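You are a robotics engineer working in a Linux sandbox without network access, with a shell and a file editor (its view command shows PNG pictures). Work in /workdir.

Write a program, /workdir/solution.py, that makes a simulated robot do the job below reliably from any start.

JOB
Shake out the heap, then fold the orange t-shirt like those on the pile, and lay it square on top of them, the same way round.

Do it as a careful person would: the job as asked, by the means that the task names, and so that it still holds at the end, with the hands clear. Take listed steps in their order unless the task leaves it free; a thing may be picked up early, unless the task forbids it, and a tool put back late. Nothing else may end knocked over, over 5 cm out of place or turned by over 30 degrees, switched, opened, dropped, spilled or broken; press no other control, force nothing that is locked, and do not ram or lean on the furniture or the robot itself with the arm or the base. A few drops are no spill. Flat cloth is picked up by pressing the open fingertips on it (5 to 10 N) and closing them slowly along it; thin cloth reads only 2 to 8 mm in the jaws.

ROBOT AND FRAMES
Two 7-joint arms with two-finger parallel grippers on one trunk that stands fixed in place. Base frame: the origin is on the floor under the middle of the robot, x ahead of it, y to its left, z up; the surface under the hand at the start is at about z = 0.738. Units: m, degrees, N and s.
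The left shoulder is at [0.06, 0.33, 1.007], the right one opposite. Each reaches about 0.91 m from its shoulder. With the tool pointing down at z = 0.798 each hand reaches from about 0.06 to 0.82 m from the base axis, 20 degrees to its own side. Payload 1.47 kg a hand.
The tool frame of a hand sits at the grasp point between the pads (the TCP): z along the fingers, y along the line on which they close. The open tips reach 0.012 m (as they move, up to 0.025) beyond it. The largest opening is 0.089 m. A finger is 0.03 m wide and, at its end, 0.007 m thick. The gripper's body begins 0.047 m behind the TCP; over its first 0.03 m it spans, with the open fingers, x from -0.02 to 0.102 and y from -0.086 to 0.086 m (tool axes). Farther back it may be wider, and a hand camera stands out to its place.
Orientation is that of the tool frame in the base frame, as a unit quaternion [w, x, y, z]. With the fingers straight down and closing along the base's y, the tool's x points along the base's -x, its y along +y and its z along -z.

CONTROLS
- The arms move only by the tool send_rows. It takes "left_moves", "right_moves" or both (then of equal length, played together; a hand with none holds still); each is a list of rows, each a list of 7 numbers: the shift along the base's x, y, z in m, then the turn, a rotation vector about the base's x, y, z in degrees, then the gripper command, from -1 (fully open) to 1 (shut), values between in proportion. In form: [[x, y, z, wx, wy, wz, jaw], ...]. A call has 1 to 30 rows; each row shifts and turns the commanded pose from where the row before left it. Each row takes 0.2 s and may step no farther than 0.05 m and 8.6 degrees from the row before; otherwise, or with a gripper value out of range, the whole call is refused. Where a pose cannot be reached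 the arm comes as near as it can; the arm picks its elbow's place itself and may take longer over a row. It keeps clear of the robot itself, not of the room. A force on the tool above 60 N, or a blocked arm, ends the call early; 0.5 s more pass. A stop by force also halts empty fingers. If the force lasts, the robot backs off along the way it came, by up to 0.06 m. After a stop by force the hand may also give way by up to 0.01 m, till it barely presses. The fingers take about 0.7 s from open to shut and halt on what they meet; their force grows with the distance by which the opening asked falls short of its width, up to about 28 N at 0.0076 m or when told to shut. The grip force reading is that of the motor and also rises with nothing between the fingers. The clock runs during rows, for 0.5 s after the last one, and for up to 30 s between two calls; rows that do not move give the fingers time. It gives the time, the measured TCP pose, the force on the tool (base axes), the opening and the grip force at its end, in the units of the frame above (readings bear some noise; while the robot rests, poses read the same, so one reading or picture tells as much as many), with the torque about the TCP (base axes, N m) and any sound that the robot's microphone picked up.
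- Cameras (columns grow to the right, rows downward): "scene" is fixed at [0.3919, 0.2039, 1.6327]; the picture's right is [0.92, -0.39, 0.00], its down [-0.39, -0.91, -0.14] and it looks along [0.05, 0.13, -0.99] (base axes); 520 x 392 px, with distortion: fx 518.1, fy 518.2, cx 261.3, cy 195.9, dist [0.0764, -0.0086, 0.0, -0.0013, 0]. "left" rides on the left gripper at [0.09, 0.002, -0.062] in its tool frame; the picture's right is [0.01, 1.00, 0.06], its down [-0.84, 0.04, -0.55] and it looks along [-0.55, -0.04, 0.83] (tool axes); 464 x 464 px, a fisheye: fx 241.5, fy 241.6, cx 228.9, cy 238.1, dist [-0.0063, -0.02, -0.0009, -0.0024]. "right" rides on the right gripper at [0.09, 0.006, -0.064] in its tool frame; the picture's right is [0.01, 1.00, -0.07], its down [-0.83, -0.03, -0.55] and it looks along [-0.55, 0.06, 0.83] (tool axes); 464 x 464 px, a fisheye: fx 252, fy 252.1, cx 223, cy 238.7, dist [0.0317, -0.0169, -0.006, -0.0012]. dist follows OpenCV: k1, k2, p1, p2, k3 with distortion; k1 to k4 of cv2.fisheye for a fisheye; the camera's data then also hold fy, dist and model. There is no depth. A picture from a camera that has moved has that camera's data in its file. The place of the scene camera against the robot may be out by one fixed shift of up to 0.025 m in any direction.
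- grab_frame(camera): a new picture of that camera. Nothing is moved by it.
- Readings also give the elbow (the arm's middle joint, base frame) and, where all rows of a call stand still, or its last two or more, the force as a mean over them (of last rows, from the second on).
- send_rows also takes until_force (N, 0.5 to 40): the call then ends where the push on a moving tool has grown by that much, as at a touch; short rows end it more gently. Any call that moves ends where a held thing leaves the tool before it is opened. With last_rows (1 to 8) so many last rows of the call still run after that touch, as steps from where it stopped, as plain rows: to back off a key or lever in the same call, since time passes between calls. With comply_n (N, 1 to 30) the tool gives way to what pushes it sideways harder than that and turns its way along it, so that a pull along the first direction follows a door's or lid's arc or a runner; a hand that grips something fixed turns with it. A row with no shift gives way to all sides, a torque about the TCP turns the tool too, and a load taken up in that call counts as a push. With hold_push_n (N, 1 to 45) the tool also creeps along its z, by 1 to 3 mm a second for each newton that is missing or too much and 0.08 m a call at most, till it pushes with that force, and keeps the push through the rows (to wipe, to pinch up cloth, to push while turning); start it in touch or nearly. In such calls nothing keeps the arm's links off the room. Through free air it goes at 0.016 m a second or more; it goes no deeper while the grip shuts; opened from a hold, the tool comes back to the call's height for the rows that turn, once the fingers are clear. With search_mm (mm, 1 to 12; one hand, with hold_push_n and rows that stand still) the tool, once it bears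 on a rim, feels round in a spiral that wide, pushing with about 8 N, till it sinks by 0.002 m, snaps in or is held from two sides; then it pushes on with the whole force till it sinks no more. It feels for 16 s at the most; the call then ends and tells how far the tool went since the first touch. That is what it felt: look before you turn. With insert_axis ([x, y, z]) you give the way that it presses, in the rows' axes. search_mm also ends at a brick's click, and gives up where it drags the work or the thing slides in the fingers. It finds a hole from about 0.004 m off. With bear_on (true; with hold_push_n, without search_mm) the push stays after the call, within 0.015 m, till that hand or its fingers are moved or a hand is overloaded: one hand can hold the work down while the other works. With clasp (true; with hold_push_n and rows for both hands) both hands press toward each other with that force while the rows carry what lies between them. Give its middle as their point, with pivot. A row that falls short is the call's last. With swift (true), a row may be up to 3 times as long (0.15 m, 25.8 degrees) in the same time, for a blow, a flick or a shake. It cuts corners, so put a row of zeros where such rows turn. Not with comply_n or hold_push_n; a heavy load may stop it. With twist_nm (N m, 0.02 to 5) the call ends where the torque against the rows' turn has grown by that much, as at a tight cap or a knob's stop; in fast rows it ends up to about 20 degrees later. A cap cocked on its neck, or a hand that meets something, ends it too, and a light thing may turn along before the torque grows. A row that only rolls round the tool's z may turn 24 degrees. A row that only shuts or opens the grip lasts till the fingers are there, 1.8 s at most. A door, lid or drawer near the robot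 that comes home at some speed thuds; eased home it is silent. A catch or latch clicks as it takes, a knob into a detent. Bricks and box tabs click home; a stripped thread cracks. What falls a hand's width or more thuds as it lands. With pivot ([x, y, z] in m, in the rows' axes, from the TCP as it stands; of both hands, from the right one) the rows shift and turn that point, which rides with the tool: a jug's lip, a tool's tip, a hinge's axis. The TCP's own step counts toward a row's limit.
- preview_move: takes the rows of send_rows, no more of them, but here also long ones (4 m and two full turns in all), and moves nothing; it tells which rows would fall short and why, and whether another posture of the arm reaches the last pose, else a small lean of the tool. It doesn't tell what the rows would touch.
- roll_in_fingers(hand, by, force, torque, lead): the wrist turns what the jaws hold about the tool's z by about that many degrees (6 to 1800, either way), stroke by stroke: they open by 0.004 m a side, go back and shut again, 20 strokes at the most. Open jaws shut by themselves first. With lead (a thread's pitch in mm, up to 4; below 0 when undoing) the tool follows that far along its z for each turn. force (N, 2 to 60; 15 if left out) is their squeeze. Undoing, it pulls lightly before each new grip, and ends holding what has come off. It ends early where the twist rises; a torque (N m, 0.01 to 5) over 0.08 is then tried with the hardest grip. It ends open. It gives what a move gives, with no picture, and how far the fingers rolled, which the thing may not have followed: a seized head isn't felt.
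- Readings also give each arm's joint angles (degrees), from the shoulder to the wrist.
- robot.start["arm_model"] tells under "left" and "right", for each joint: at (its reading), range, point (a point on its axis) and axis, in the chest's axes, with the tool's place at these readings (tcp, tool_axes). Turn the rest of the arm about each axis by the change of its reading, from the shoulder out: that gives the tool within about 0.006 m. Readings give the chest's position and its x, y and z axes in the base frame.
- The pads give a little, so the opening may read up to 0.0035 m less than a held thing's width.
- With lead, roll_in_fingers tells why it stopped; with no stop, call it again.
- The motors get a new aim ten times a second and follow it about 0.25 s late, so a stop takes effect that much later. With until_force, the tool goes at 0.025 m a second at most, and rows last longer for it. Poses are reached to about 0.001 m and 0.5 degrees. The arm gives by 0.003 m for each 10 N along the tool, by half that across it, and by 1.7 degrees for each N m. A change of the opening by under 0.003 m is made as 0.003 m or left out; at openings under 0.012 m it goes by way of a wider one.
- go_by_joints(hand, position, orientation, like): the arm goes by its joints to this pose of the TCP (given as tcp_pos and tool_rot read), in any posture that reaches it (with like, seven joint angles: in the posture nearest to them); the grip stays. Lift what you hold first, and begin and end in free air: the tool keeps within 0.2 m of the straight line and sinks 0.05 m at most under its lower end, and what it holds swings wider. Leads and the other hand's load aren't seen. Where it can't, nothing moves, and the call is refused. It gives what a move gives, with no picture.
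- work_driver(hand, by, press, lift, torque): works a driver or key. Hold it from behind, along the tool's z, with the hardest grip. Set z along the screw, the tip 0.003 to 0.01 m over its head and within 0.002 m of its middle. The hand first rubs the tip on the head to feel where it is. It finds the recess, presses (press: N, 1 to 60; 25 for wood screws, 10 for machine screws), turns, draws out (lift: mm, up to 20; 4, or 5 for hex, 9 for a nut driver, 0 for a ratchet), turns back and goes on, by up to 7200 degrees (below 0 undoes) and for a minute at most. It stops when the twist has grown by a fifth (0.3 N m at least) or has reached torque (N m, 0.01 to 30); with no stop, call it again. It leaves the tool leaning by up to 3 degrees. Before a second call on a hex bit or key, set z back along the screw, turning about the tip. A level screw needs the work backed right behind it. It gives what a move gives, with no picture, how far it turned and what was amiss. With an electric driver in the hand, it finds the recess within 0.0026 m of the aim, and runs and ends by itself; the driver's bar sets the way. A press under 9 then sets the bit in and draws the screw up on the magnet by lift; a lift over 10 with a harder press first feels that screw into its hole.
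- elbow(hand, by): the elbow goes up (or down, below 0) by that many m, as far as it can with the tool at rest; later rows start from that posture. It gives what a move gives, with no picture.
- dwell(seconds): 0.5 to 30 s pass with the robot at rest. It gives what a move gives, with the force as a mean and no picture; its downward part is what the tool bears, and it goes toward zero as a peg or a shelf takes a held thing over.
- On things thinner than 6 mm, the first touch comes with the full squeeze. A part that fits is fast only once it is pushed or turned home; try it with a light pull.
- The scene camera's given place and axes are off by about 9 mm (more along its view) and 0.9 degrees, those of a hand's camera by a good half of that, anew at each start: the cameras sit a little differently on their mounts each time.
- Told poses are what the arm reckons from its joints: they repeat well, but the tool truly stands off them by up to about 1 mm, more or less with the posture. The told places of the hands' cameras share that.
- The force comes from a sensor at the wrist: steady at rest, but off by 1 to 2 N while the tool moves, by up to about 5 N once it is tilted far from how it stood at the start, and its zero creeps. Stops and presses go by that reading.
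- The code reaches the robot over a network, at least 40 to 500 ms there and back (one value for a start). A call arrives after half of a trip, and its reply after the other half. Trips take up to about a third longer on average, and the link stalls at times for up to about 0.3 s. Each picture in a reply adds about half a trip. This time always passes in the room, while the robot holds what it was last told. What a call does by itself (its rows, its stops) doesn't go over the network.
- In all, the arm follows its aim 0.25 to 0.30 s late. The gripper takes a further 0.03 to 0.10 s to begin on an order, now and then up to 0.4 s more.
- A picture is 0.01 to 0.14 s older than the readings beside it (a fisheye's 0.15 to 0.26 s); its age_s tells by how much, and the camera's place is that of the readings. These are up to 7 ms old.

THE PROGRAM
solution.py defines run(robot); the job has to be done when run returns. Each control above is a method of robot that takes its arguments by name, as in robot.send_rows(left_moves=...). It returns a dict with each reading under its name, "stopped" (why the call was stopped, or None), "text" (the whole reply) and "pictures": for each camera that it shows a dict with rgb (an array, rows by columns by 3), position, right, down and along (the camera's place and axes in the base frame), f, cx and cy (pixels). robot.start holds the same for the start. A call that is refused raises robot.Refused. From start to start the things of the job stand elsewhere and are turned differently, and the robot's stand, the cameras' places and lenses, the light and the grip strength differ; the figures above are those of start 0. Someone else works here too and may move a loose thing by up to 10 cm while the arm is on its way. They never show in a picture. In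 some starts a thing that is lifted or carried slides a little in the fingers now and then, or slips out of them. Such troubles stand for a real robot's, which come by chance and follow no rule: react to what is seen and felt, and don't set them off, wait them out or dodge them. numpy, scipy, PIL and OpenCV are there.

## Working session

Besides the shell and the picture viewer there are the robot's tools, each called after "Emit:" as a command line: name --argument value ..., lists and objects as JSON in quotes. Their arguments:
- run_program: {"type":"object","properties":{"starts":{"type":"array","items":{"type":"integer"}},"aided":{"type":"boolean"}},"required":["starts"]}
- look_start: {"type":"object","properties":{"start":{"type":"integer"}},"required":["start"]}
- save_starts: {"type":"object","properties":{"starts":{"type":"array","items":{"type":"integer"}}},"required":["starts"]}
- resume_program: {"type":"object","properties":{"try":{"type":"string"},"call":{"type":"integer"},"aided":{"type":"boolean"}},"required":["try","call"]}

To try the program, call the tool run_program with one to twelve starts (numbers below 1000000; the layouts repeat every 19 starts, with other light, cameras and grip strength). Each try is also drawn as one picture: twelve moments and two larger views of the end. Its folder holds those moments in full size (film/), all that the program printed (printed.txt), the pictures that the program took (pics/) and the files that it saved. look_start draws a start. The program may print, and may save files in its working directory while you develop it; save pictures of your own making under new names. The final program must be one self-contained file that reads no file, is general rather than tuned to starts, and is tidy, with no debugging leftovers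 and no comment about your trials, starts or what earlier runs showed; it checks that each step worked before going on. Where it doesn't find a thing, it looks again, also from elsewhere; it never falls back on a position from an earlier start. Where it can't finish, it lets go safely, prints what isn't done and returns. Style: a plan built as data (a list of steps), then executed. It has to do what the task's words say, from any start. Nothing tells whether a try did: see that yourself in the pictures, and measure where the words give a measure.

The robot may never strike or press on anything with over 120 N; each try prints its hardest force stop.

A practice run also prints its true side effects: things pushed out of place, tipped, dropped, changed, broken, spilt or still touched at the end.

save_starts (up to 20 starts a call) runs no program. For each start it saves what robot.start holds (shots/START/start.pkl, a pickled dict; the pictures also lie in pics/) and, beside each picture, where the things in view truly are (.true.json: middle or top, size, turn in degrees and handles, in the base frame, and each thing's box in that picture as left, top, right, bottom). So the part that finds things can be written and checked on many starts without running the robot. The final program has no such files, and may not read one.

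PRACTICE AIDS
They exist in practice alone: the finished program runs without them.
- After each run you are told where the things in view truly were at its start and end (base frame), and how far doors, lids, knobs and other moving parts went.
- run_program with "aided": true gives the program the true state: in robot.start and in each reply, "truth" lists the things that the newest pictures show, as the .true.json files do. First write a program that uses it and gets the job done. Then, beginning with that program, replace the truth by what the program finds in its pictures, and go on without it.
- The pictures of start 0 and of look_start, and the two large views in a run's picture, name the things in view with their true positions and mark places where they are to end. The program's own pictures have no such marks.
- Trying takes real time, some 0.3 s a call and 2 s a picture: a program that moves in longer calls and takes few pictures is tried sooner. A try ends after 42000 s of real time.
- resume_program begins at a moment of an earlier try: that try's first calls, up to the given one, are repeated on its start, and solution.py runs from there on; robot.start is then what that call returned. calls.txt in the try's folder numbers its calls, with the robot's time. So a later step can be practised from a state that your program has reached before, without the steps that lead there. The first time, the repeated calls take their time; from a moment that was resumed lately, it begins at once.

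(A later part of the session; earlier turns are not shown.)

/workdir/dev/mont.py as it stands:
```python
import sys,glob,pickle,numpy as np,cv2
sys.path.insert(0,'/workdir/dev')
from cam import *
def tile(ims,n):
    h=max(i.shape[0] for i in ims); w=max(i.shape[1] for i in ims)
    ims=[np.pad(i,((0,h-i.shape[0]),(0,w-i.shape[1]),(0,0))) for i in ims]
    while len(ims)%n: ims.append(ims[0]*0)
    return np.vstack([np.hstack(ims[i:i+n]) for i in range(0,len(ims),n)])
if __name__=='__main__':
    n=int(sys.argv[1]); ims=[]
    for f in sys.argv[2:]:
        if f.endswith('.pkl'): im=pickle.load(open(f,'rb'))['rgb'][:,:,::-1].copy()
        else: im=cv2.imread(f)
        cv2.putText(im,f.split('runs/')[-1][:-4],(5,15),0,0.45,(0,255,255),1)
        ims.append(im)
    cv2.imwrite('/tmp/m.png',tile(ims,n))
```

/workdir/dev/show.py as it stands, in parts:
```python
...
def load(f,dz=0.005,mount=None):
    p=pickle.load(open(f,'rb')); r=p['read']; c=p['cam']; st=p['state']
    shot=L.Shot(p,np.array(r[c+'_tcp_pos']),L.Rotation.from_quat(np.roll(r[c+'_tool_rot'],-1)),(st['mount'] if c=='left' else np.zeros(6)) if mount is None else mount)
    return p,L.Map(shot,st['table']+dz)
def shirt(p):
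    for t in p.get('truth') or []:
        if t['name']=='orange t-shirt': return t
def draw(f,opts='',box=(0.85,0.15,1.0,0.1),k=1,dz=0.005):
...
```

View /tmp/m.png

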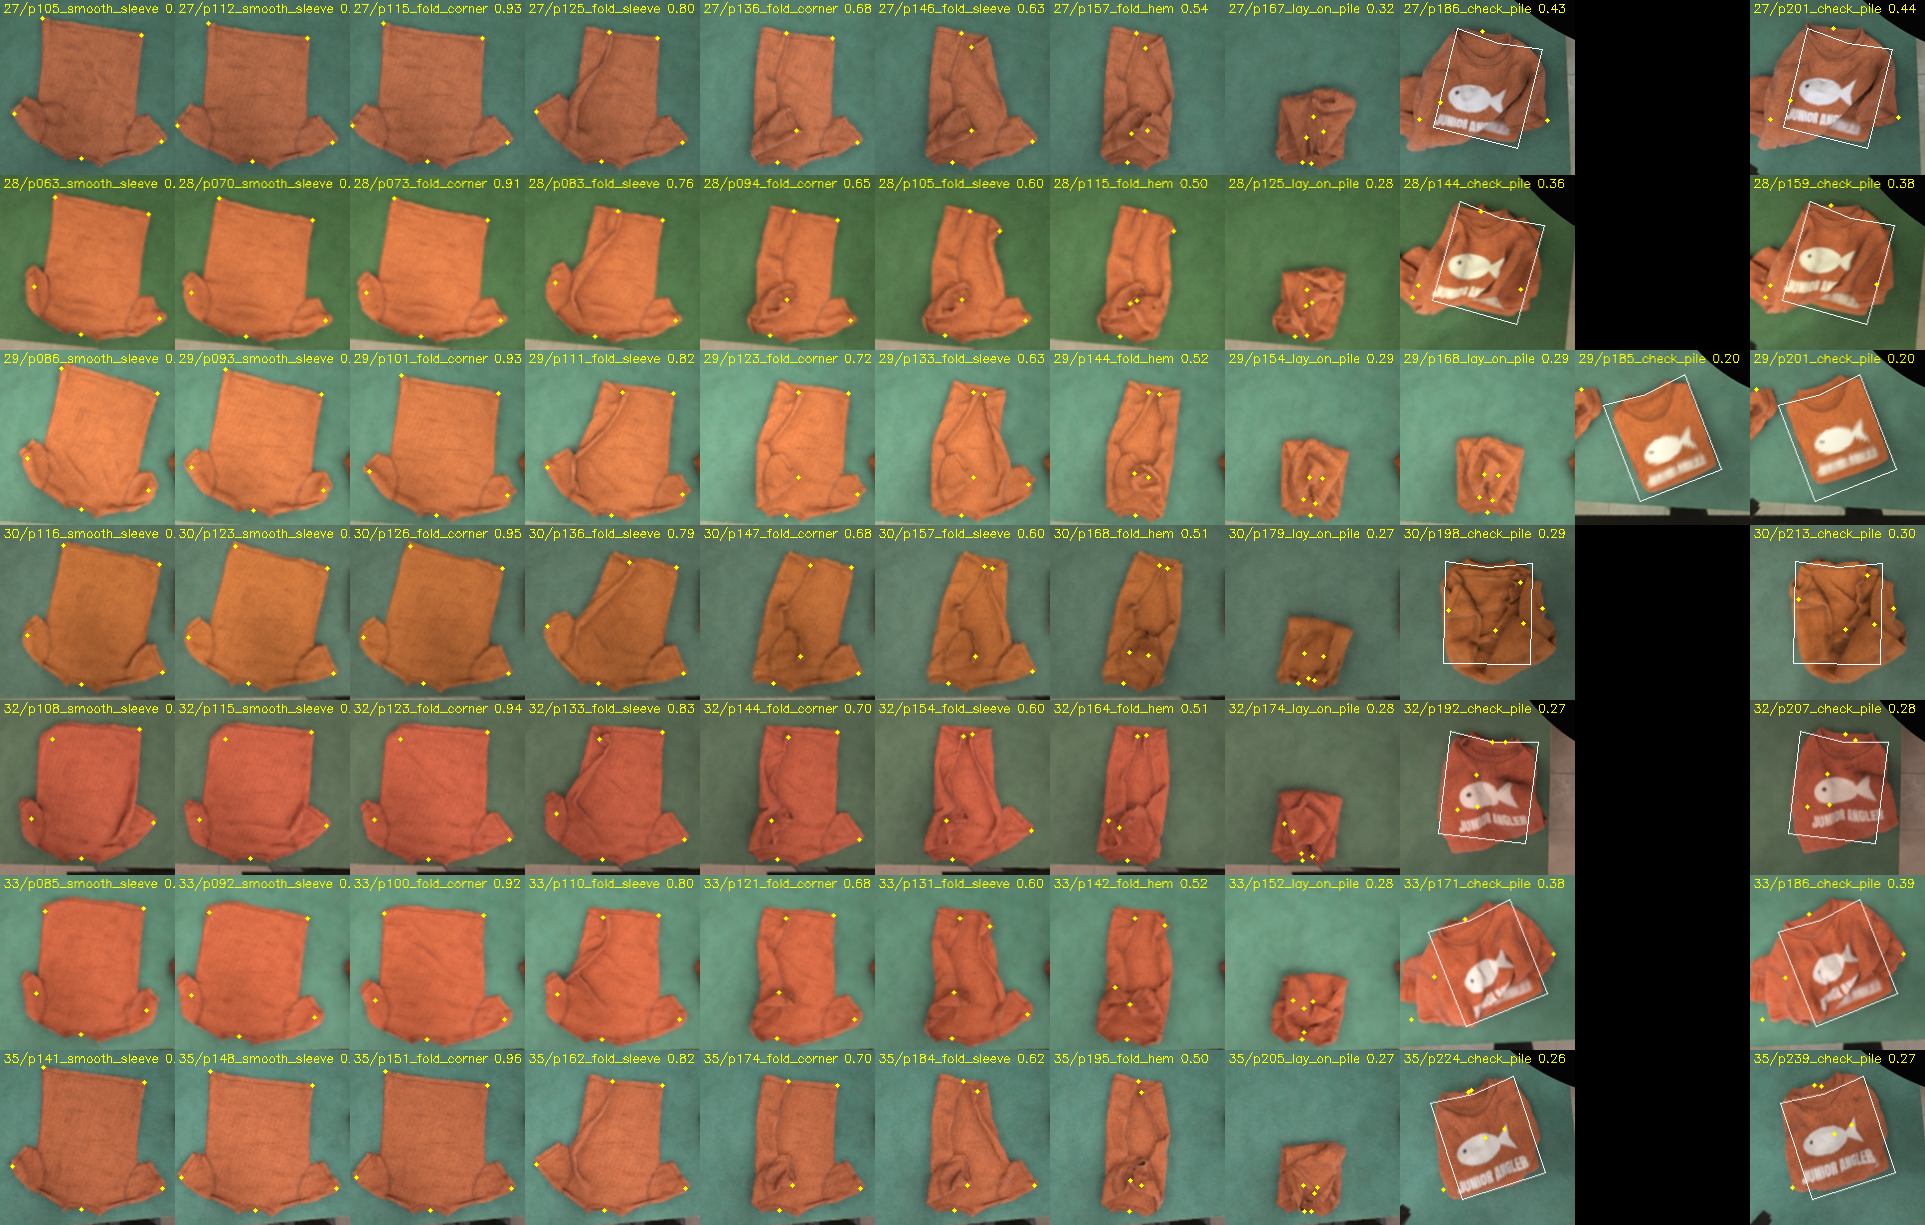

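```bash
cd /workdir && python3 - <<'E'
import sys,glob,re
sys.path.insert(0,'dev')
from show import *
cols=[]
for n in (27,29,30,32,35):
    d=f'runs/010_start{n}'; f1=sorted(glob.glob(d+'/p*fold_hem_l*'))[0]; f2=sorted(glob.glob(d+'/p*lay_on_pile_l*'))[0]; f3=sorted(glob.glob(d+'/p*check_pile_l*'))
    p=pickle.load(open(f1,'rb')); c=np.array(shirt(p)['neck']); o=p['state']['pile'][0]
    a=draw(f1,'t',(c[0]+0.45,c[0]-0.03,c[1]+0.13,c[1]-0.19),2.3); b=draw(f2,'t',(c[0]+0.25,c[0]-0.04,c[1]+0.13,c[1]-0.19),2.3,0.015)
    e=draw(f3[0],'tp',(o[0]+0.16,o[0]-0.16,o[1]+0.16,o[1]-0.16),2.3,0.05); r=pickle.load(open(f3[1],'rb'))['rgb'][20:140,110:350,::-1]
    cols.append(np.vstack([cv2.resize(x,(368,h),interpolation=cv2.INTER_CUBIC) for x,h in((a,552),(b,333),(e,368),(r,184))]))
    print(n,[round(shirt(pickle.load(open(f,'rb')))['top_z']-p['state']['table'],3) for f in (f1,f2,f3[0],f3[2])])
cv2.imwrite('/tmp/m.png',np.hstack(cols))
E
for n in 27 28 29 30 32 33 35; do echo $n; grep -E 'lay_on_pile/(pinch|take)' runs/010_start$n/log.txt | sed -E 's/ q\[[^]]*\]//g; s/stopped in row ([0-9]+) \((.)[a-z ]*\): (.{12}).*l:/stop\1\2 \3 l:/; s/lay_on_pile.//; s/real [0-9]+//; s/EXTRA.*//' | grep -vE 'w0.0[2-9]' | cut -c1-170| head -4; done
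```

```text
27 [np.float64(0.035), np.float64(0.062), np.float64(0.083), np.float64(0.082)]
29 [np.float64(0.035), np.float64(0.06), np.float64(0.096), np.float64(0.086)]
30 [np.float64(0.039), np.float64(0.051), np.float64(0.084), np.float64(0.083)]
32 [np.float64(0.037), np.float64(0.064), np.float64(0.1), np.float64(0.084)]
35 [np.float64(0.053), np.float64(0.061), np.float64(0.095), np.float64(0.092)]
27
[176] pinch  t=330.7  l:[0.2965, 0.5127, 0.7726] F[-2.5, -0.2, 8.0] w0.0023 r:[0.2817, 0.3956, 0.7745] F[-1.6, -0.6, 4.6] w0.0023
[177] pinch  t=331.7  l:[0.2966, 0.5127, 0.7726] F[-2.7, -0.2, 8.0] w0.0023 r:[0.2818, 0.3957, 0.7745] F[-1.8, -0.8, 4.9] w0.0023
[179] take_along/carry  t=337.2  l:[0.3828, 0.1398, 1.0527] F[-0.5, -4.1, -0.8] w0.0023 r:[0.3504, 0.0033, 1.0502] F[0.7, 3.8, 0.1] w0.0023
[181] take_along/carry  t=340.3  l:[0.61, 0.0848, 0.8271] F[-0.4, -2.8, -0.4] w0.0023 r:[0.5784, -0.0509, 0.8269] F[1.0, 3.0, 0.6] w0.0023
28
[134] pinch  t=261.0  l:[0.3089, 0.5208, 0.7709] F[-2.5, -0.3, 7.9] w0.0019 r:[0.2893, 0.4038, 0.773] F[-3.5, 0.0, 4.2] w0.0031
[135] pinch  t=262.1  l:[0.309, 0.5208, 0.7709] F[-2.4, -0.4, 7.5] w0.0019 r:[0.2893, 0.4038, 0.773] F[-3.5, -0.1, 4.4] w0.0031
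[137] take_along/carry  t=267.4  l:[0.3407, 0.1307, 1.0258] F[-0.4, -2.1, -0.6] w0.0019 r:[0.3037, -0.0052, 1.0242] F[-0.6, 2.0, -0.1] w0.0028
[139] take_along/carry  t=270.8  l:[0.5541, 0.0713, 0.8146] F[-0.3, -2.1, -0.4] w0.0019 r:[0.515, -0.0632, 0.8153] F[-1.7, 1.6, 1.5] w0.0031
29
[163] pinch  t=283.1  l:[0.3204, 0.5152, 0.7713] F[-1.6, -0.4, 4.5] w0.0 r:[0.2984, 0.3986, 0.7718] F[-1.3, -0.4, 5.0] w0.0029
[164] pinch  t=284.1  l:[0.3205, 0.515, 0.7712] F[-1.8, 0.1, 5.1] w0.0 r:[0.2984, 0.3986, 0.7718] F[-1.3, -0.3, 5.2] w0.0029
[176] pinch  t=304.9  l:[0.3314, 0.5147, 0.7717] F[-1.6, 0.8, 4.5] w0.0016 r:[0.3089, 0.4001, 0.7716] F[-1.8, 0.1, 6.2] w0.0029
[177] pinch  t=305.9  l:[0.3314, 0.5147, 0.7717] F[-1.6, 0.6, 4.7] w0.0016 r:[0.3095, 0.3995, 0.7719] F[-1.3, 0.9, 5.0] w0.0029
30
[188] pinch  t=327.5  l:[0.2951, 0.5787, 0.7833] F[-3.1, 1.0, 7.3] w0.004 r:[0.2711, 0.4843, 0.783] F[-1.2, 0.7, 5.7] w0.0036 
[189] pinch  t=328.4  l:[0.2952, 0.5787, 0.7833] F[-3.0, 0.5, 6.9] w0.004 r:[0.2713, 0.4843, 0.7829] F[-1.5, 0.3, 5.5] w0.0036 
[191] take_along/carry  t=333.2  l:[0.3899, 0.2148, 1.0089] F[-0.3, 0.1, -0.9] w0.0033 r:[0.3886, 0.0919, 1.0038] F[0.2, 0.1, -0.3] w0.0033 
[193] take_along/carry  t=335.9  l:[0.5864, 0.2117, 0.8228] F[-0.3, 1.3, -0.3] w0.0033 r:[0.5812, 0.0881, 0.8231] F[-0.8, 0.7, 1.6] w0.0033 
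32
[182] pinch  t=311.4  l:[0.2691, 0.4861, 0.7652] F[-2.6, 1.1, 6.1] w0.0056 r:[0.2531, 0.3887, 0.7664] F[-2.0, -0.6, 4.0] w0.0031
[183] pinch  t=312.2  l:[0.2691, 0.4861, 0.7652] F[-2.5, 0.9, 6.1] w0.0056 r:[0.2531, 0.3887, 0.7664] F[-1.9, -0.7, 4.1] w0.0031
[185] take_along/carry  t=316.7  l:[0.3208, 0.0648, 1.0061] F[-0.9, -2.7, -0.9] w0.0025 r:[0.3079, -0.0533, 1.0056] F[-0.2, 2.5, -0.1] w0.0028
[187] take_along/carry  t=319.2  l:[0.5162, 0.0409, 0.8128] F[-1.3, -2.2, 0.4] w0.0025 r:[0.5022, -0.0757, 0.8128] F[-0.4, 1.8, 0.7] w0.0028
33
[161] pinch  t=299.6  l:[0.29, 0.5157, 0.7702] F[-2.1, 0.6, 5.5] w0.0043 r:[0.2689, 0.4003, 0.7704] F[-2.9, -0.4, 4.9] w0.004 
[162] pinch  t=300.5  l:[0.2901, 0.5157, 0.7702] F[-2.1, 0.4, 5.6] w0.0043 r:[0.2689, 0.4003, 0.7704] F[-2.8, -0.4, 5.0] w0.004 
[164] take_along/carry  t=305.7  l:[0.2899, 0.0855, 1.0185] F[1.4, -3.7, -0.7] w0.0029 r:[0.3425, -0.0465, 1.0158] F[-1.9, 4.2, 0.2] w0.0036 
[166] take_along/carry  t=308.7  l:[0.48, 0.1628, 0.8218] F[1.5, -2.9, -0.1] w0.0029 r:[0.5328, 0.0331, 0.8231] F[-1.0, 4.4, -0.3] w0.0036 
35
[214] pinch  t=371.9  l:[0.3248, 0.492, 0.7789] F[-1.5, 0.0, 5.8] w0.0044 r:[0.3205, 0.3745, 0.7803] F[-0.9, -0.2, 3.1] w0.0044
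[215] pinch  t=372.7  l:[0.3249, 0.4919, 0.7788] F[-1.5, 0.2, 6.4] w0.0044 r:[0.3205, 0.3746, 0.7802] F[-0.8, -0.2, 3.6] w0.0044
[217] take_along/carry  t=377.4  l:[0.3863, 0.0621, 1.0164] F[1.4, -3.2, -0.2] w0.0041 r:[0.4299, -0.0717, 1.0132] F[-1.3, 2.8, -0.3] w0.0041
[219] take_along/carry  t=379.8  l:[0.5682, 0.1225, 0.8273] F[0.8, -3.3, 1.0] w0.0041 r:[0.6115, -0.0098, 0.8271] F[-0.9, 2.6, 0.7] w0.0041
```

View /tmp/m.png

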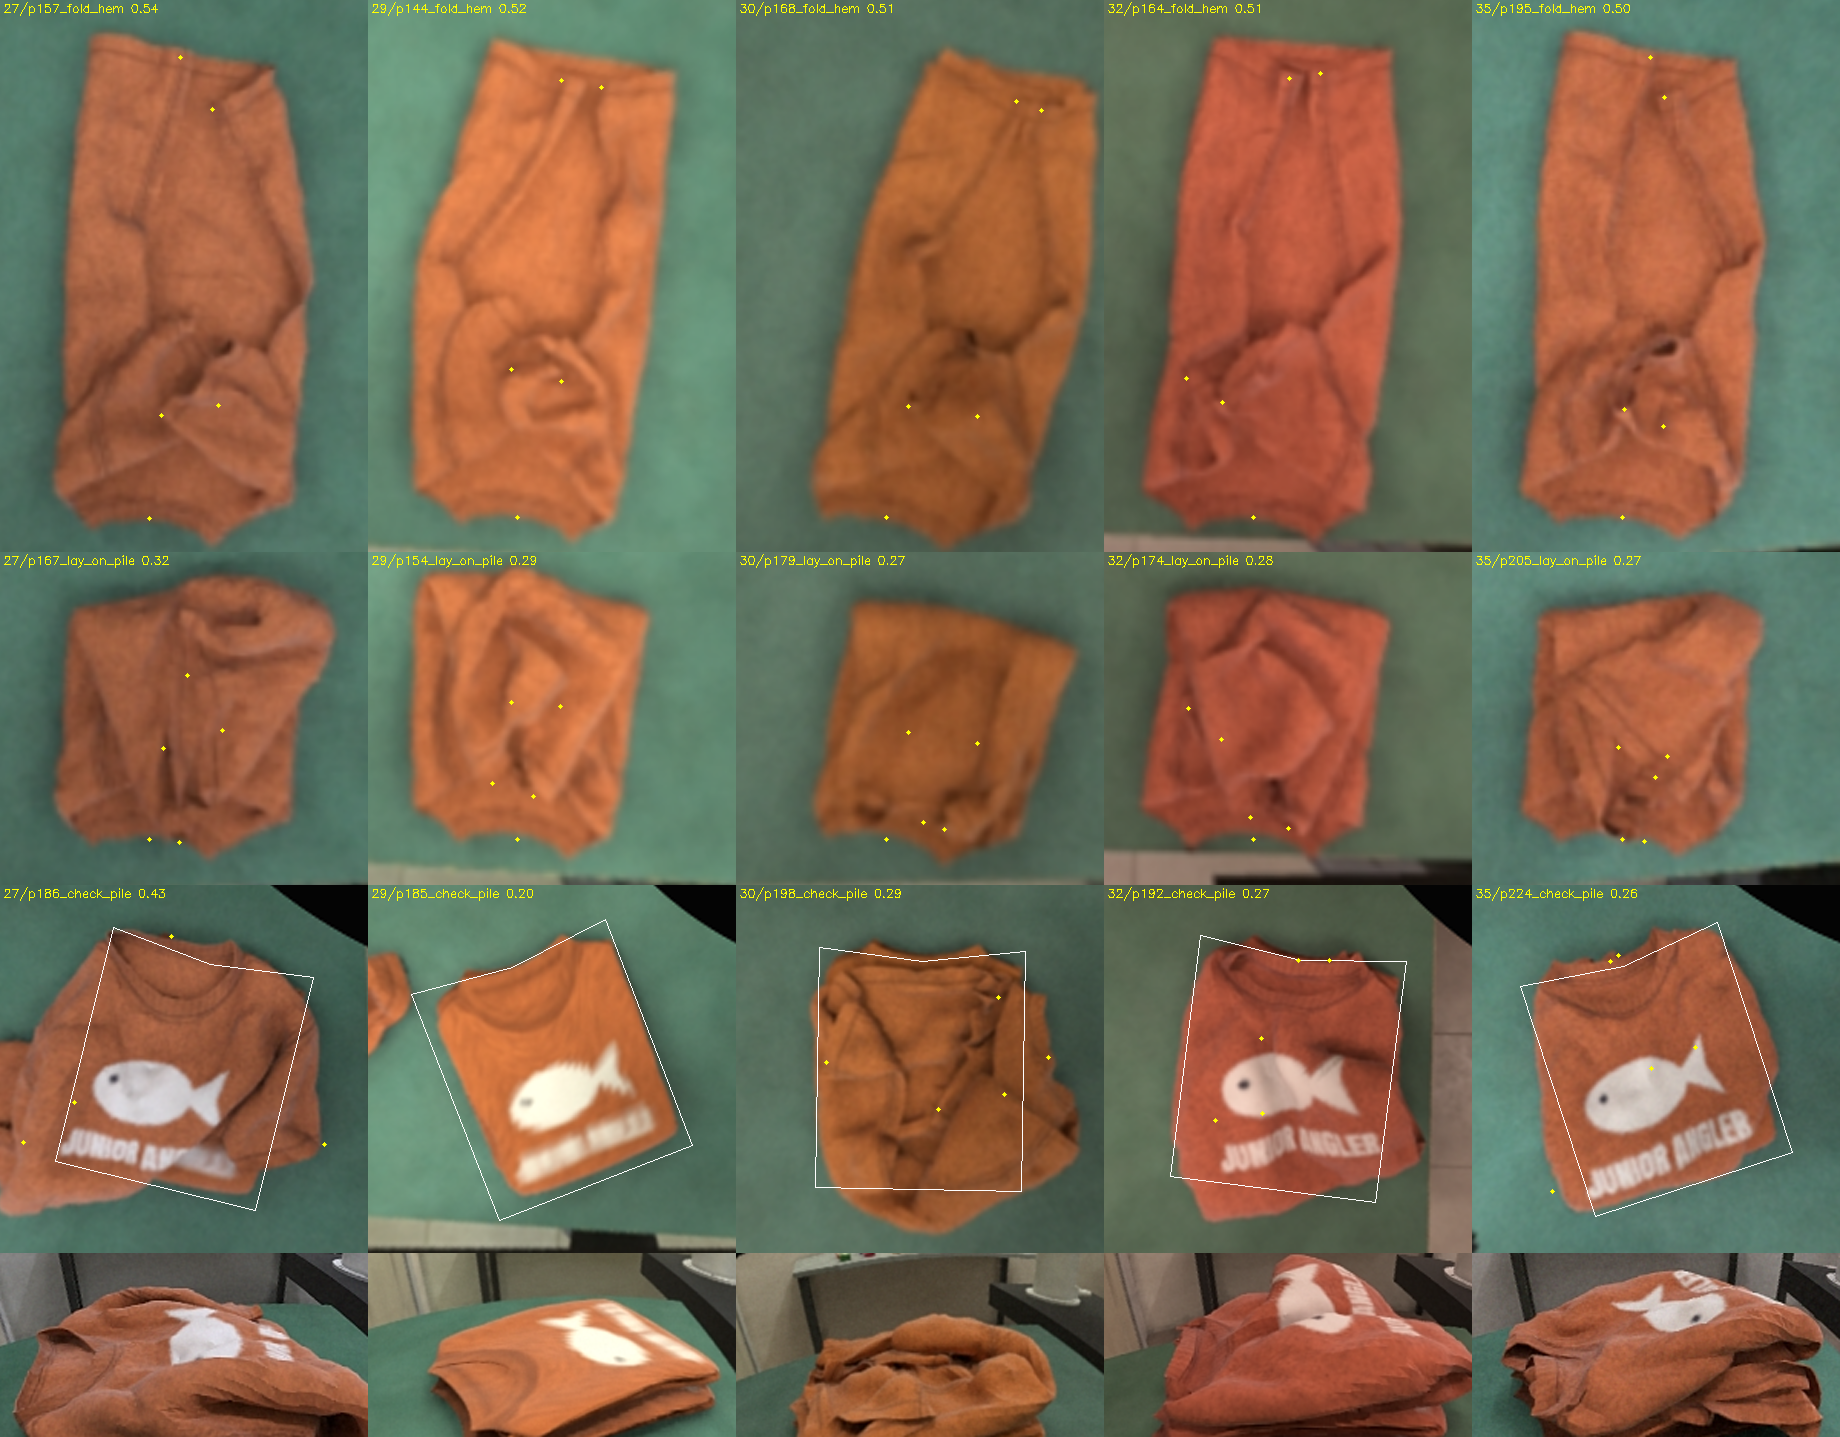

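```bash
cd /workdir && wc -l dev/parts/*.py && cat dev/parts/a_geom.py
```

```text
  185 dev/parts/a_geom.py
  286 dev/parts/b_see.py
   81 dev/parts/c_survey.py
  359 dev/parts/d_job.py
  911 total
"""Shake out a crumpled t-shirt, fold it like those on the pile and lay it on top of them."""
import cv2
import numpy as np
from scipy import ndimage as ndi
from scipy.optimize import least_squares
from scipy.spatial.transform import Rotation

HANDS = ("left", "right")
SHOULDER = {"left": np.array([0.06, 0.33, 1.007]), "right": np.array([0.06, -0.33, 1.007])}
WRIST_BACK, WRIST_SIDE = 0.247, 0.076   # from the TCP to the wrist, along and across the tool
LEAST_REACH, EASY_REACH, FULL_REACH = 0.16, 0.612, 0.638    # from the shoulder to the wrist
OPEN = 0.089
TIP = 0.0245                            # nearly shut fingertips, beyond the TCP
FINGER = 0.015                          # half a finger's width


class Trouble(Exception):
    """A step did not give what it should."""


# ---------------------------------------------------------------- geometry

def norm(v):
    return np.linalg.norm(v, axis=-1)


def unit(v):
    v = np.asarray(v, float)
    return v / (norm(v)[..., None] + 1e-12)


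def heading(v):
    v = np.asarray(v)
    return np.degrees(np.arctan2(v[..., 1], v[..., 0]))


def toward(degrees):
    return np.stack([np.cos(np.radians(degrees)), np.sin(np.radians(degrees))], -1)


def wrap(degrees, period=360):
    return (degrees + period / 2) % period - period / 2


def turned(points, degrees):
    c, s = toward(degrees)
    return np.asarray(points) @ np.array([[c, s], [-s, c]])


def at(xy, z):
    return np.array([xy[0], xy[1], z], float)


def azimuth(hand, point):
    return float(heading(np.asarray(point)[:2] - SHOULDER[hand][:2]))


def finger_axis(tilt):
    """Where the fingers point when they lean from straight down by the vector tilt (degrees)."""
    lean = np.radians(norm(tilt))[..., None]
    return np.concatenate([unit(tilt) * np.sin(lean), -np.cos(lean)], -1)


def tool_turn(yaw, tilt):
    """The tool's orientation with its camera side toward yaw and its fingers leaning by tilt."""
    c, s = toward(yaw)
    upright = Rotation.from_matrix([[c, s, 0], [s, -c, 0], [0, 0, -1]])
    return Rotation.from_rotvec(np.radians([tilt[1], -tilt[0], 0])) * upright


def wrist_distance(hand, point, tilt):
    axis = finger_axis(np.asarray(tilt, float))
    flange = point - WRIST_BACK * axis - SHOULDER[hand]
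    return norm(flange - WRIST_SIDE * unit(flange - axis * (flange * axis).sum(-1, keepdims=True)))


def tool_pose(hand, stance):
    """Pose for a stance (x, y, z, yaw, tilt x, tilt y), leaning out or in as far as the reach needs."""
    point, outward = np.array(stance[:3]), azimuth(hand, stance)
    leans = np.arange(-40, 80, 0.5)
    tilts = stance[4:] + leans[:, None] * toward(outward)
    reach = wrist_distance(hand, point, tilts)
    best = np.argmin((reach - np.clip(reach, LEAST_REACH, EASY_REACH)) ** 2 + 4e-5 * np.abs(leans))
    point[:2] -= max(reach[best] - FULL_REACH, 0) * toward(outward)
    return point, tool_turn(outward + np.clip(stance[3] - outward, -160, 160), tilts[best])


def way(to=None, by=None, yaw=None, tilt=None, gap=None, rows=1):
    """A waypoint of one hand; whatever is left out stays as it is."""
    return dict(to=to, by=by, yaw=yaw, tilt=tilt, gap=gap, rows=rows)


# ---------------------------------------------------------------- arms

class Arms:
    """Turns waypoints into rows and keeps track of what each hand was told."""

    def __init__(self, robot):
        self.robot = robot
        self.reading = robot.start
        self.gap = {hand: OPEN for hand in HANDS}
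        self.told, self.stance = {}, {}
        for hand in HANDS:
            self.adopt(hand)

    def place(self, hand):
        return np.array(self.reading[hand + "_tcp_pos"])

    def turn(self, hand):
        return Rotation.from_quat(np.roll(self.reading[hand + "_tool_rot"], -1))

    def width(self, hand):
        return self.reading[hand + "_grip_width"]

    def adopt(self, hand):
        """Take the measured pose as the commanded one."""
        point, turn = self.place(hand), self.turn(hand)
        side, _, axis = turn.as_matrix().T
        tilt = unit(axis[:2]) * np.degrees(np.arccos(np.clip(-axis[2], -1, 1)))
        yaw = heading(Rotation.from_rotvec(np.radians([-tilt[1], tilt[0], 0])).apply(side))
        outward = azimuth(hand, point)
        self.told[hand] = point, turn
        self.stance[hand] = np.r_[point, outward + wrap(yaw - outward), tilt]

    def aim(self, hand, point):
        stance = self.stance[hand].copy()
        for key, part in (("to", slice(0, 3)), ("yaw", 3), ("tilt", slice(4, 6))):
            if point[key] is not None:
                stance[part] = point[key]
        if point["by"] is not None:
            stance[:3] += point["by"]
        return stance

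    def rows_to(self, hand, goal, count):
        """Rows along the way to a stance; they also make up for how far the hand stands off its last one."""
        start, shares = self.stance[hand], np.linspace(0, 1, count + 1)
        poses = [tool_pose(hand, start + share * (goal - start)) for share in shares]
        off, askew = self.told[hand][0] - poses[0][0], (self.told[hand][1] * poses[0][1].inv()).as_rotvec()
        poses = [(point + left * off, Rotation.from_rotvec(left * askew) * turn) for left, (point, turn) in zip(1 - shares, poses)]
        jaw = np.clip(1 - 2 * self.gap[hand] / OPEN, -1, 1)
        return np.array([[*(b[0] - a[0]), *np.degrees((b[1] * a[1].inv()).as_rotvec()), jaw]
                         for a, b in zip(poses, poses[1:])])

    def go(self, ways, **options):
        """Lead the hands through their waypoints together; tells why the move was stopped, if it was."""
        longest, widest = (0.147, 25.0) if options.get("swift") else (0.049, 8.4)
        rows = {hand: [] for hand in ways}
        for points in zip(*ways.values()):
            goals = {hand: self.aim(hand, point) for hand, point in zip(ways, points)}
            self.gap.update({hand: point["gap"] for hand, point in zip(ways, points) if point["gap"] is not None})
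            count = max(point["rows"] for point in points)
            while True:
                legs = {hand: self.rows_to(hand, goal, count) for hand, goal in goals.items()}
                excess = max(max(norm(leg[:, :3]).max() / longest, norm(leg[:, 3:6]).max() / widest)
                             for leg in legs.values())
                if excess <= 1 or count > 120:
                    break
                count = max(count + 1, int(0.9 * count * excess))
            for hand, goal in goals.items():
                rows[hand] += legs[hand].tolist()
                self.stance[hand], self.told[hand] = goal, tool_pose(hand, goal)
        for first in range(0, max(map(len, rows.values())), 30):
            moves = {hand + "_moves": rows[hand][first:first + 30] for hand in ways}
            self.reading = self.robot.send_rows(**moves, **options)
            stopped = self.reading["stopped"]
            if stopped:
                break
        for hand in ways:
            if stopped or "out of reach" in self.reading["text"] or "hold_push_n" in options:
                self.adopt(hand)
            elif not options.get("swift") or np.abs(rows[hand][-1][:6]).max() < 1e-6:
                self.told[hand] = self.place(hand), self.turn(hand)
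        return stopped

    def straighten(self, hand, point):
        """Go to a waypoint by the joints, with the elbow up and the wrist in the middle of its range."""
        stance = self.aim(hand, point)
        place, turn = tool_pose(hand, stance)
        sign, outward = (1 if hand == "right" else -1), azimuth(hand, place)
        self.reading = self.robot.go_by_joints(
            hand=hand, position=place.tolist(), orientation=np.roll(turn.as_quat(), 1).tolist(),
            like=[sign * outward, 0, 0, 90, 0, 70, sign * (outward - float(stance[3]))])
        self.adopt(hand)
```

```bash
cd /workdir && cat dev/parts/b_see.py
```

```text
# ---------------------------------------------------------------- pictures as maps of the table

CELL = 0.002
MAP_X, MAP_Y = 1.1, 1.3                 # the map's far left corner
GRID = np.stack(np.meshgrid(MAP_X - CELL * np.arange(520), MAP_Y - CELL * np.arange(820), indexing="ij"), -1)


def cells(points):
    """Column and row in the map of places on the table."""
    points = np.asarray(points, float)
    return np.stack([MAP_Y - points[..., 1], MAP_X - points[..., 0]], -1) / CELL


def places(columns_rows):
    return np.array([MAP_X, MAP_Y]) - CELL * np.asarray(columns_rows, float)[..., ::-1]


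def sample(field, points):
    return ndi.map_coordinates(field, np.moveaxis(cells(np.atleast_2d(points))[..., ::-1], -1, 0), order=1, mode="nearest")


def filled(polygon):
    mask = np.zeros(GRID.shape[:2], np.uint8)
    return cv2.fillPoly(mask, [np.round(16 * cells(polygon)).astype(np.int32)], 1, shift=4) > 0


def distance_field(mask):
    """Distance to a mask's edge, below zero inside it."""
    inside, outside = (cv2.distanceTransform(m.astype(np.uint8), cv2.DIST_L2, cv2.DIST_MASK_PRECISE) for m in (mask, ~mask))
    return np.where(mask, 0.5 - inside, outside - 0.5) * CELL


def outline(mask):
    contours = cv2.findContours(mask.astype(np.uint8), cv2.RETR_EXTERNAL, cv2.CHAIN_APPROX_NONE)[0]
    return places(max(contours, key=len)[:, 0])


def middle(mask):
    return GRID[mask].mean(0)


def area(mask):
    return np.count_nonzero(mask) * CELL ** 2


def patches(mask, least):
    """The connected parts of a mask with at least that area, the largest first."""
    _, labels, stats, _ = cv2.connectedComponentsWithStats(mask.astype(np.uint8), connectivity=4)
    sizes = stats[1:, cv2.CC_STAT_AREA] * CELL ** 2
    return [labels == i + 1 for i in np.argsort(-sizes) if sizes[i] >= least]


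def morphed(mask, operation, radius):
    disc = cv2.getStructuringElement(cv2.MORPH_ELLIPSE, (2 * round(radius / CELL) + 1,) * 2)
    return cv2.morphologyEx(mask.astype(np.uint8), operation, disc) > 0


class Shot:
    """A hand camera's picture, with the camera's place corrected for how it sits on its bracket."""

    def __init__(self, picture, tool_place, tool_rotation, mount):
        self.picture = picture
        self.told_axes = np.array([picture["right"], picture["down"], picture["along"]])
        self.remount(mount)
        fingertips = tool_place + tool_rotation.apply([0.018, 0, TIP])
        self.past_fingers = np.cross(tool_rotation.apply([0, 1, 0]), fingertips - self.place)

    def remount(self, mount):
        self.place = self.picture["position"] + mount[:3] @ self.told_axes
        self.axes = Rotation.from_rotvec(mount[3:]).as_matrix() @ self.told_axes

    def pixels(self, points):
        """Where points show in the fisheye picture, and their angles from its axis."""
        lens, seen = self.picture, (points - self.place) @ self.axes.T
        angle = np.arctan2(norm(seen[..., :2]), seen[..., 2])
        bent = angle * np.polyval([*lens["dist"][::-1], 1], angle ** 2)
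        return unit(seen[..., :2]) * bent[..., None] * [lens["f"], lens["fy"]] + [lens["cx"], lens["cy"]], angle


class Map:
    """A shot laid out on the level plane at height z, sorted into table, cloth and print."""

    def __init__(self, shot, z):
        self.shot, self.z = shot, z
        rgb = shot.picture["rgb"]
        points = np.dstack([GRID, np.full(GRID.shape[:2], z)])
        pixels, angle = shot.pixels(points)
        self.seen = (angle < 1.05) & ((points - shot.place) @ shot.past_fingers > 0)
        self.seen &= ((pixels > 1) & (pixels < np.array(rgb.shape[1::-1]) - 2)).all(-1)
        smooth = cv2.GaussianBlur(rgb.astype(np.float32), (0, 0), 0.6)
        self.colour = cv2.remap(smooth, pixels.astype(np.float32), None, cv2.INTER_LINEAR) + 4
        red, green, blue = np.moveaxis(self.colour, -1, 0)
        redness = np.log(red / green)
        central = self.seen & (np.abs(GRID - [0.6, 0.45]) < [0.26, 0.5]).all(-1) & (redness < 0.15) & (green > 25)
        if area(central) < 0.003:
            raise Trouble("the table does not show in the picture")
        ground = np.median(self.colour[central], 0)
        redness -= np.log(ground[0] / ground[1])
        self.bare = morphed(self.seen & (redness < 0.18) & (green < 1.6 * ground[1]), cv2.MORPH_OPEN, 0.006)
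        self.orange = morphed(self.seen & (redness > 0.6), cv2.MORPH_OPEN, 0.002)
        dye = np.median(self.colour[self.orange], 0) if self.orange.any() else ground
        white = self.seen & (redness > 0.12) & (red > 0.8 * dye[0]) & (green > 0.5 * (dye[0] + dye[1]))
        self.cloth = ndi.binary_fill_holes(self.orange | white & morphed(self.orange, cv2.MORPH_CLOSE, 0.03))
        self.white = white & self.cloth & (blue > 1.6 * dye[2])


def corner_grip(mask, tip, inset):
    """A place just inside a corner of the cloth, and the heading from there into the cloth."""
    inward = unit(middle(mask & (norm(GRID - tip) < 0.04)) - tip)
    return tip + inset * inward, float(heading(inward))


def nearest(points, point):
    return points[np.argmin(norm(points - point))]


def farthest(points, point):
    return points[np.argmax(norm(points - point))]


def tips(edge, centre):
    """The points of an edge that stand out from the centre farther than their neighbours do, the farthest first."""
    reach = norm(edge - centre)
    highest = reach >= np.where(norm(edge[:, None] - edge) < 0.04, reach, 0).max(1)
    return edge[highest][np.argsort(-reach[highest])]


def resampled(polygon, step):
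    ring = np.vstack([polygon, polygon[:1]])
    run_length = np.r_[0, np.cumsum(norm(np.diff(ring, axis=0)))]
    marks = np.arange(0, run_length[-1], step)
    return np.stack([np.interp(marks, run_length, ring[:, k]) for k in (0, 1)], -1)


def whole(half):
    """A symmetric outline from its right half."""
    half = np.array(half, float)
    return np.vstack([half, half[-2:0:-1] * [-1, 1]])


class Frame:
    """A place on the table and a heading; its own coordinates run to the right and ahead."""

    def __init__(self, origin, ahead):
        self.origin, self.ahead = np.asarray(origin, float), float(ahead)

    def on_table(self, points):
        return self.origin + turned(points, self.ahead - 90)

    def own(self, points):
        return turned(points - self.origin, 90 - self.ahead)


class Box(Frame):
    """The rectangle that folded cloth fills, heading roughly the given way."""

    def __init__(self, mask, roughly, within=40):
        points = GRID[mask]

        def extent(ahead):
            return np.percentile(turned(points, 90 - ahead), [1.5, 98.5], axis=0)

        ahead = min(roughly + np.arange(-within - 0.1, within + 1), key=lambda a: np.prod(np.diff(extent(a), axis=0)))
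        low, high = extent(ahead)
        super().__init__(turned((low + high) / 2, ahead - 90), ahead)
        self.size = (high - low) / 0.97

    def zone(self, margin):
        return (np.abs(self.own(GRID)) < self.size / 2 + margin).all(-1)


def folded_shirt(view):
    """The squarest thick patch of cloth that shows a print; the print lies toward the end without the collar."""
    best, best_score = None, 0.001
    for core in patches(distance_field(view.cloth) < -0.06, 0.001):
        around = view.cloth & (distance_field(core) < 0.09)
        mark = view.white & (distance_field(core) < 0.055)
        if mark.any():
            box = Box(around, heading(middle(around) - middle(mark)))
            score = area(mark) * (area(around & box.zone(0)) / area(around | box.zone(0))) ** 4
            if score > best_score:
                best, best_score = box, score
    return best


def match(view, pattern, near):
    """Where in a map a square piece of another map shows again, or None."""
    reach, size = 20, len(pattern)
    window = cv2.getRectSubPix(view.colour[..., 2].copy(), (size + 2 * reach,) * 2, tuple(cells(near)))
    likeness = cv2.resize(cv2.matchTemplate(window, pattern, cv2.TM_CCOEFF_NORMED), None, fx=9, fy=9,
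                          interpolation=cv2.INTER_CUBIC)
    _, best, _, spot = cv2.minMaxLoc(likeness)
    return places(cells(near) + (np.array(spot) - 4) / 9 - reach) if best > 0.8 else None


def camera_mount(sightings, guess):
    """How the camera sits on its bracket, and where a point is, from its pixels in several shots."""
    def misses(values):
        for shot, _ in sightings:
            shot.remount(values[:6])
        return np.concatenate([(shot.pixels(values[6:])[0] - pixel) / 0.4 for shot, pixel in sightings]
                              + [values[:3] / 0.004, values[3:6] / 0.008])

    found = least_squares(misses, np.r_[np.zeros(6), guess], x_scale=0.01, loss="soft_l1")
    note('mount', found.x, 'misses', found.fun)  #DEV
    return found.x[:6], found.x[6:], np.abs(found.fun).max() < 5


# ---------------------------------------------------------------- the shirt's cut
# Shirt coordinates: across the shirt to the right, and along it toward the collar, from the back of the neck.

CUT = whole([(0, 0), (0.03, 0.001), (0.056, 0.012), (0.068, 0), (0.138, -0.036), (0.245, -0.102),
             (0.196, -0.176), (0.152, -0.163), (0.152, -0.402), (0, -0.402)])
CUT_EDGE = resampled(CUT, 0.012)
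CUT_ORIGIN = np.array([0.55, 0.7])      # where the cut is drawn in the map
CUT_FIELD = distance_field(filled(CUT + CUT_ORIGIN))
CUT_MIDDLE = middle(CUT_FIELD < 0) - CUT_ORIGIN
CUT_AREA = area(CUT_FIELD < 0)
NO_CREASE = 0.4


def cut_distance(points):
    return sample(CUT_FIELD, points + CUT_ORIGIN)


def rings(mask):
    """A mask sampled on rings about its middle."""
    radii = np.arange(0.005, 0.33, 0.01)[:, None, None]
    return sample(mask.astype(np.float32), middle(mask) + radii * toward(np.arange(0, 360, 4))), radii[..., 0]


class Lie:
    """How the shirt lies: its cut, less what is doubled over beyond one crease, a little stretched, turned and shifted."""

    shapes = []

    def __init__(self, values, error=None):
        self.shift, self.angle, self.error = values[:2], np.degrees(values[2]), error
        self.normal, self.offset = toward(np.degrees(values[3])), values[4]
        self.matrix = turned(np.eye(2) + [[values[5], values[7]], [values[7], values[6]]], self.angle)
        self.values = values  #DEV

    def beyond(self, points):
        return (points - CUT_MIDDLE) @ self.normal - self.offset

    def on_table(self, points):
        return (np.asarray(points, float) - CUT_MIDDLE) @ self.matrix + self.shift

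    def in_shirt(self, points):
        return (points - self.shift) @ np.linalg.inv(self.matrix) + CUT_MIDDLE

    @classmethod
    def misfit(cls, values, edge, field):
        lie = cls(values)
        own = lie.in_shirt(edge)
        uncovered = np.minimum(sample(field, lie.on_table(CUT_EDGE)), -lie.beyond(CUT_EDGE))
        return np.r_[np.maximum(cut_distance(own), lie.beyond(own)), np.maximum(uncovered, 0), 0.5 * values[5:]]

    @classmethod
    def catalogue(cls):
        if not cls.shapes:
            creases = [(a, d) for a in np.radians(np.arange(0, 360, 15)) for d in np.arange(0.02, 0.18, 0.03)]
            for crease in creases + [(0, NO_CREASE)]:
                mask = (CUT_FIELD < 0) & (cls(np.r_[0, 0, 0, crease, 0, 0, 0]).beyond(GRID - CUT_ORIGIN) < 0)
                shape, radii = rings(mask)
                off_centre = middle(mask) - CUT_ORIGIN - CUT_MIDDLE
                cls.shapes.append((crease, off_centre, np.fft.rfft(shape * radii).conj(), (shape * radii).sum()))
        return cls.shapes

    @classmethod
    def fitted(cls, mask):
        """The lie that explains a mask best; its error is the root mean square misfit of the edge."""
        shape, radii = rings(mask)
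        spectrum, centre, guesses = np.fft.rfft(shape), middle(mask), []
        for crease, off_centre, known, size in cls.catalogue():
            overlap = np.fft.irfft((spectrum * known).sum(0))
            angle = 4 * np.argmax(overlap)
            score = overlap.max() / (size + (shape * radii).sum() - overlap.max())
            guesses.append((score, np.r_[centre - turned(off_centre, angle), np.radians(angle), crease, 0, 0, 0]))
        edge, field = resampled(outline(mask), 0.008), distance_field(mask)
        best = min((least_squares(cls.misfit, guess, args=(edge, field), loss="soft_l1", f_scale=0.004,
                                  x_scale=[1, 1, 5, 5, 1, 5, 5, 5], max_nfev=30)
                    for _, guess in sorted(guesses, key=lambda g: -g[0])[:12]), key=lambda found: found.cost)
        return cls(best.x, np.sqrt(np.sum(best.fun ** 2) / len(edge)))
```

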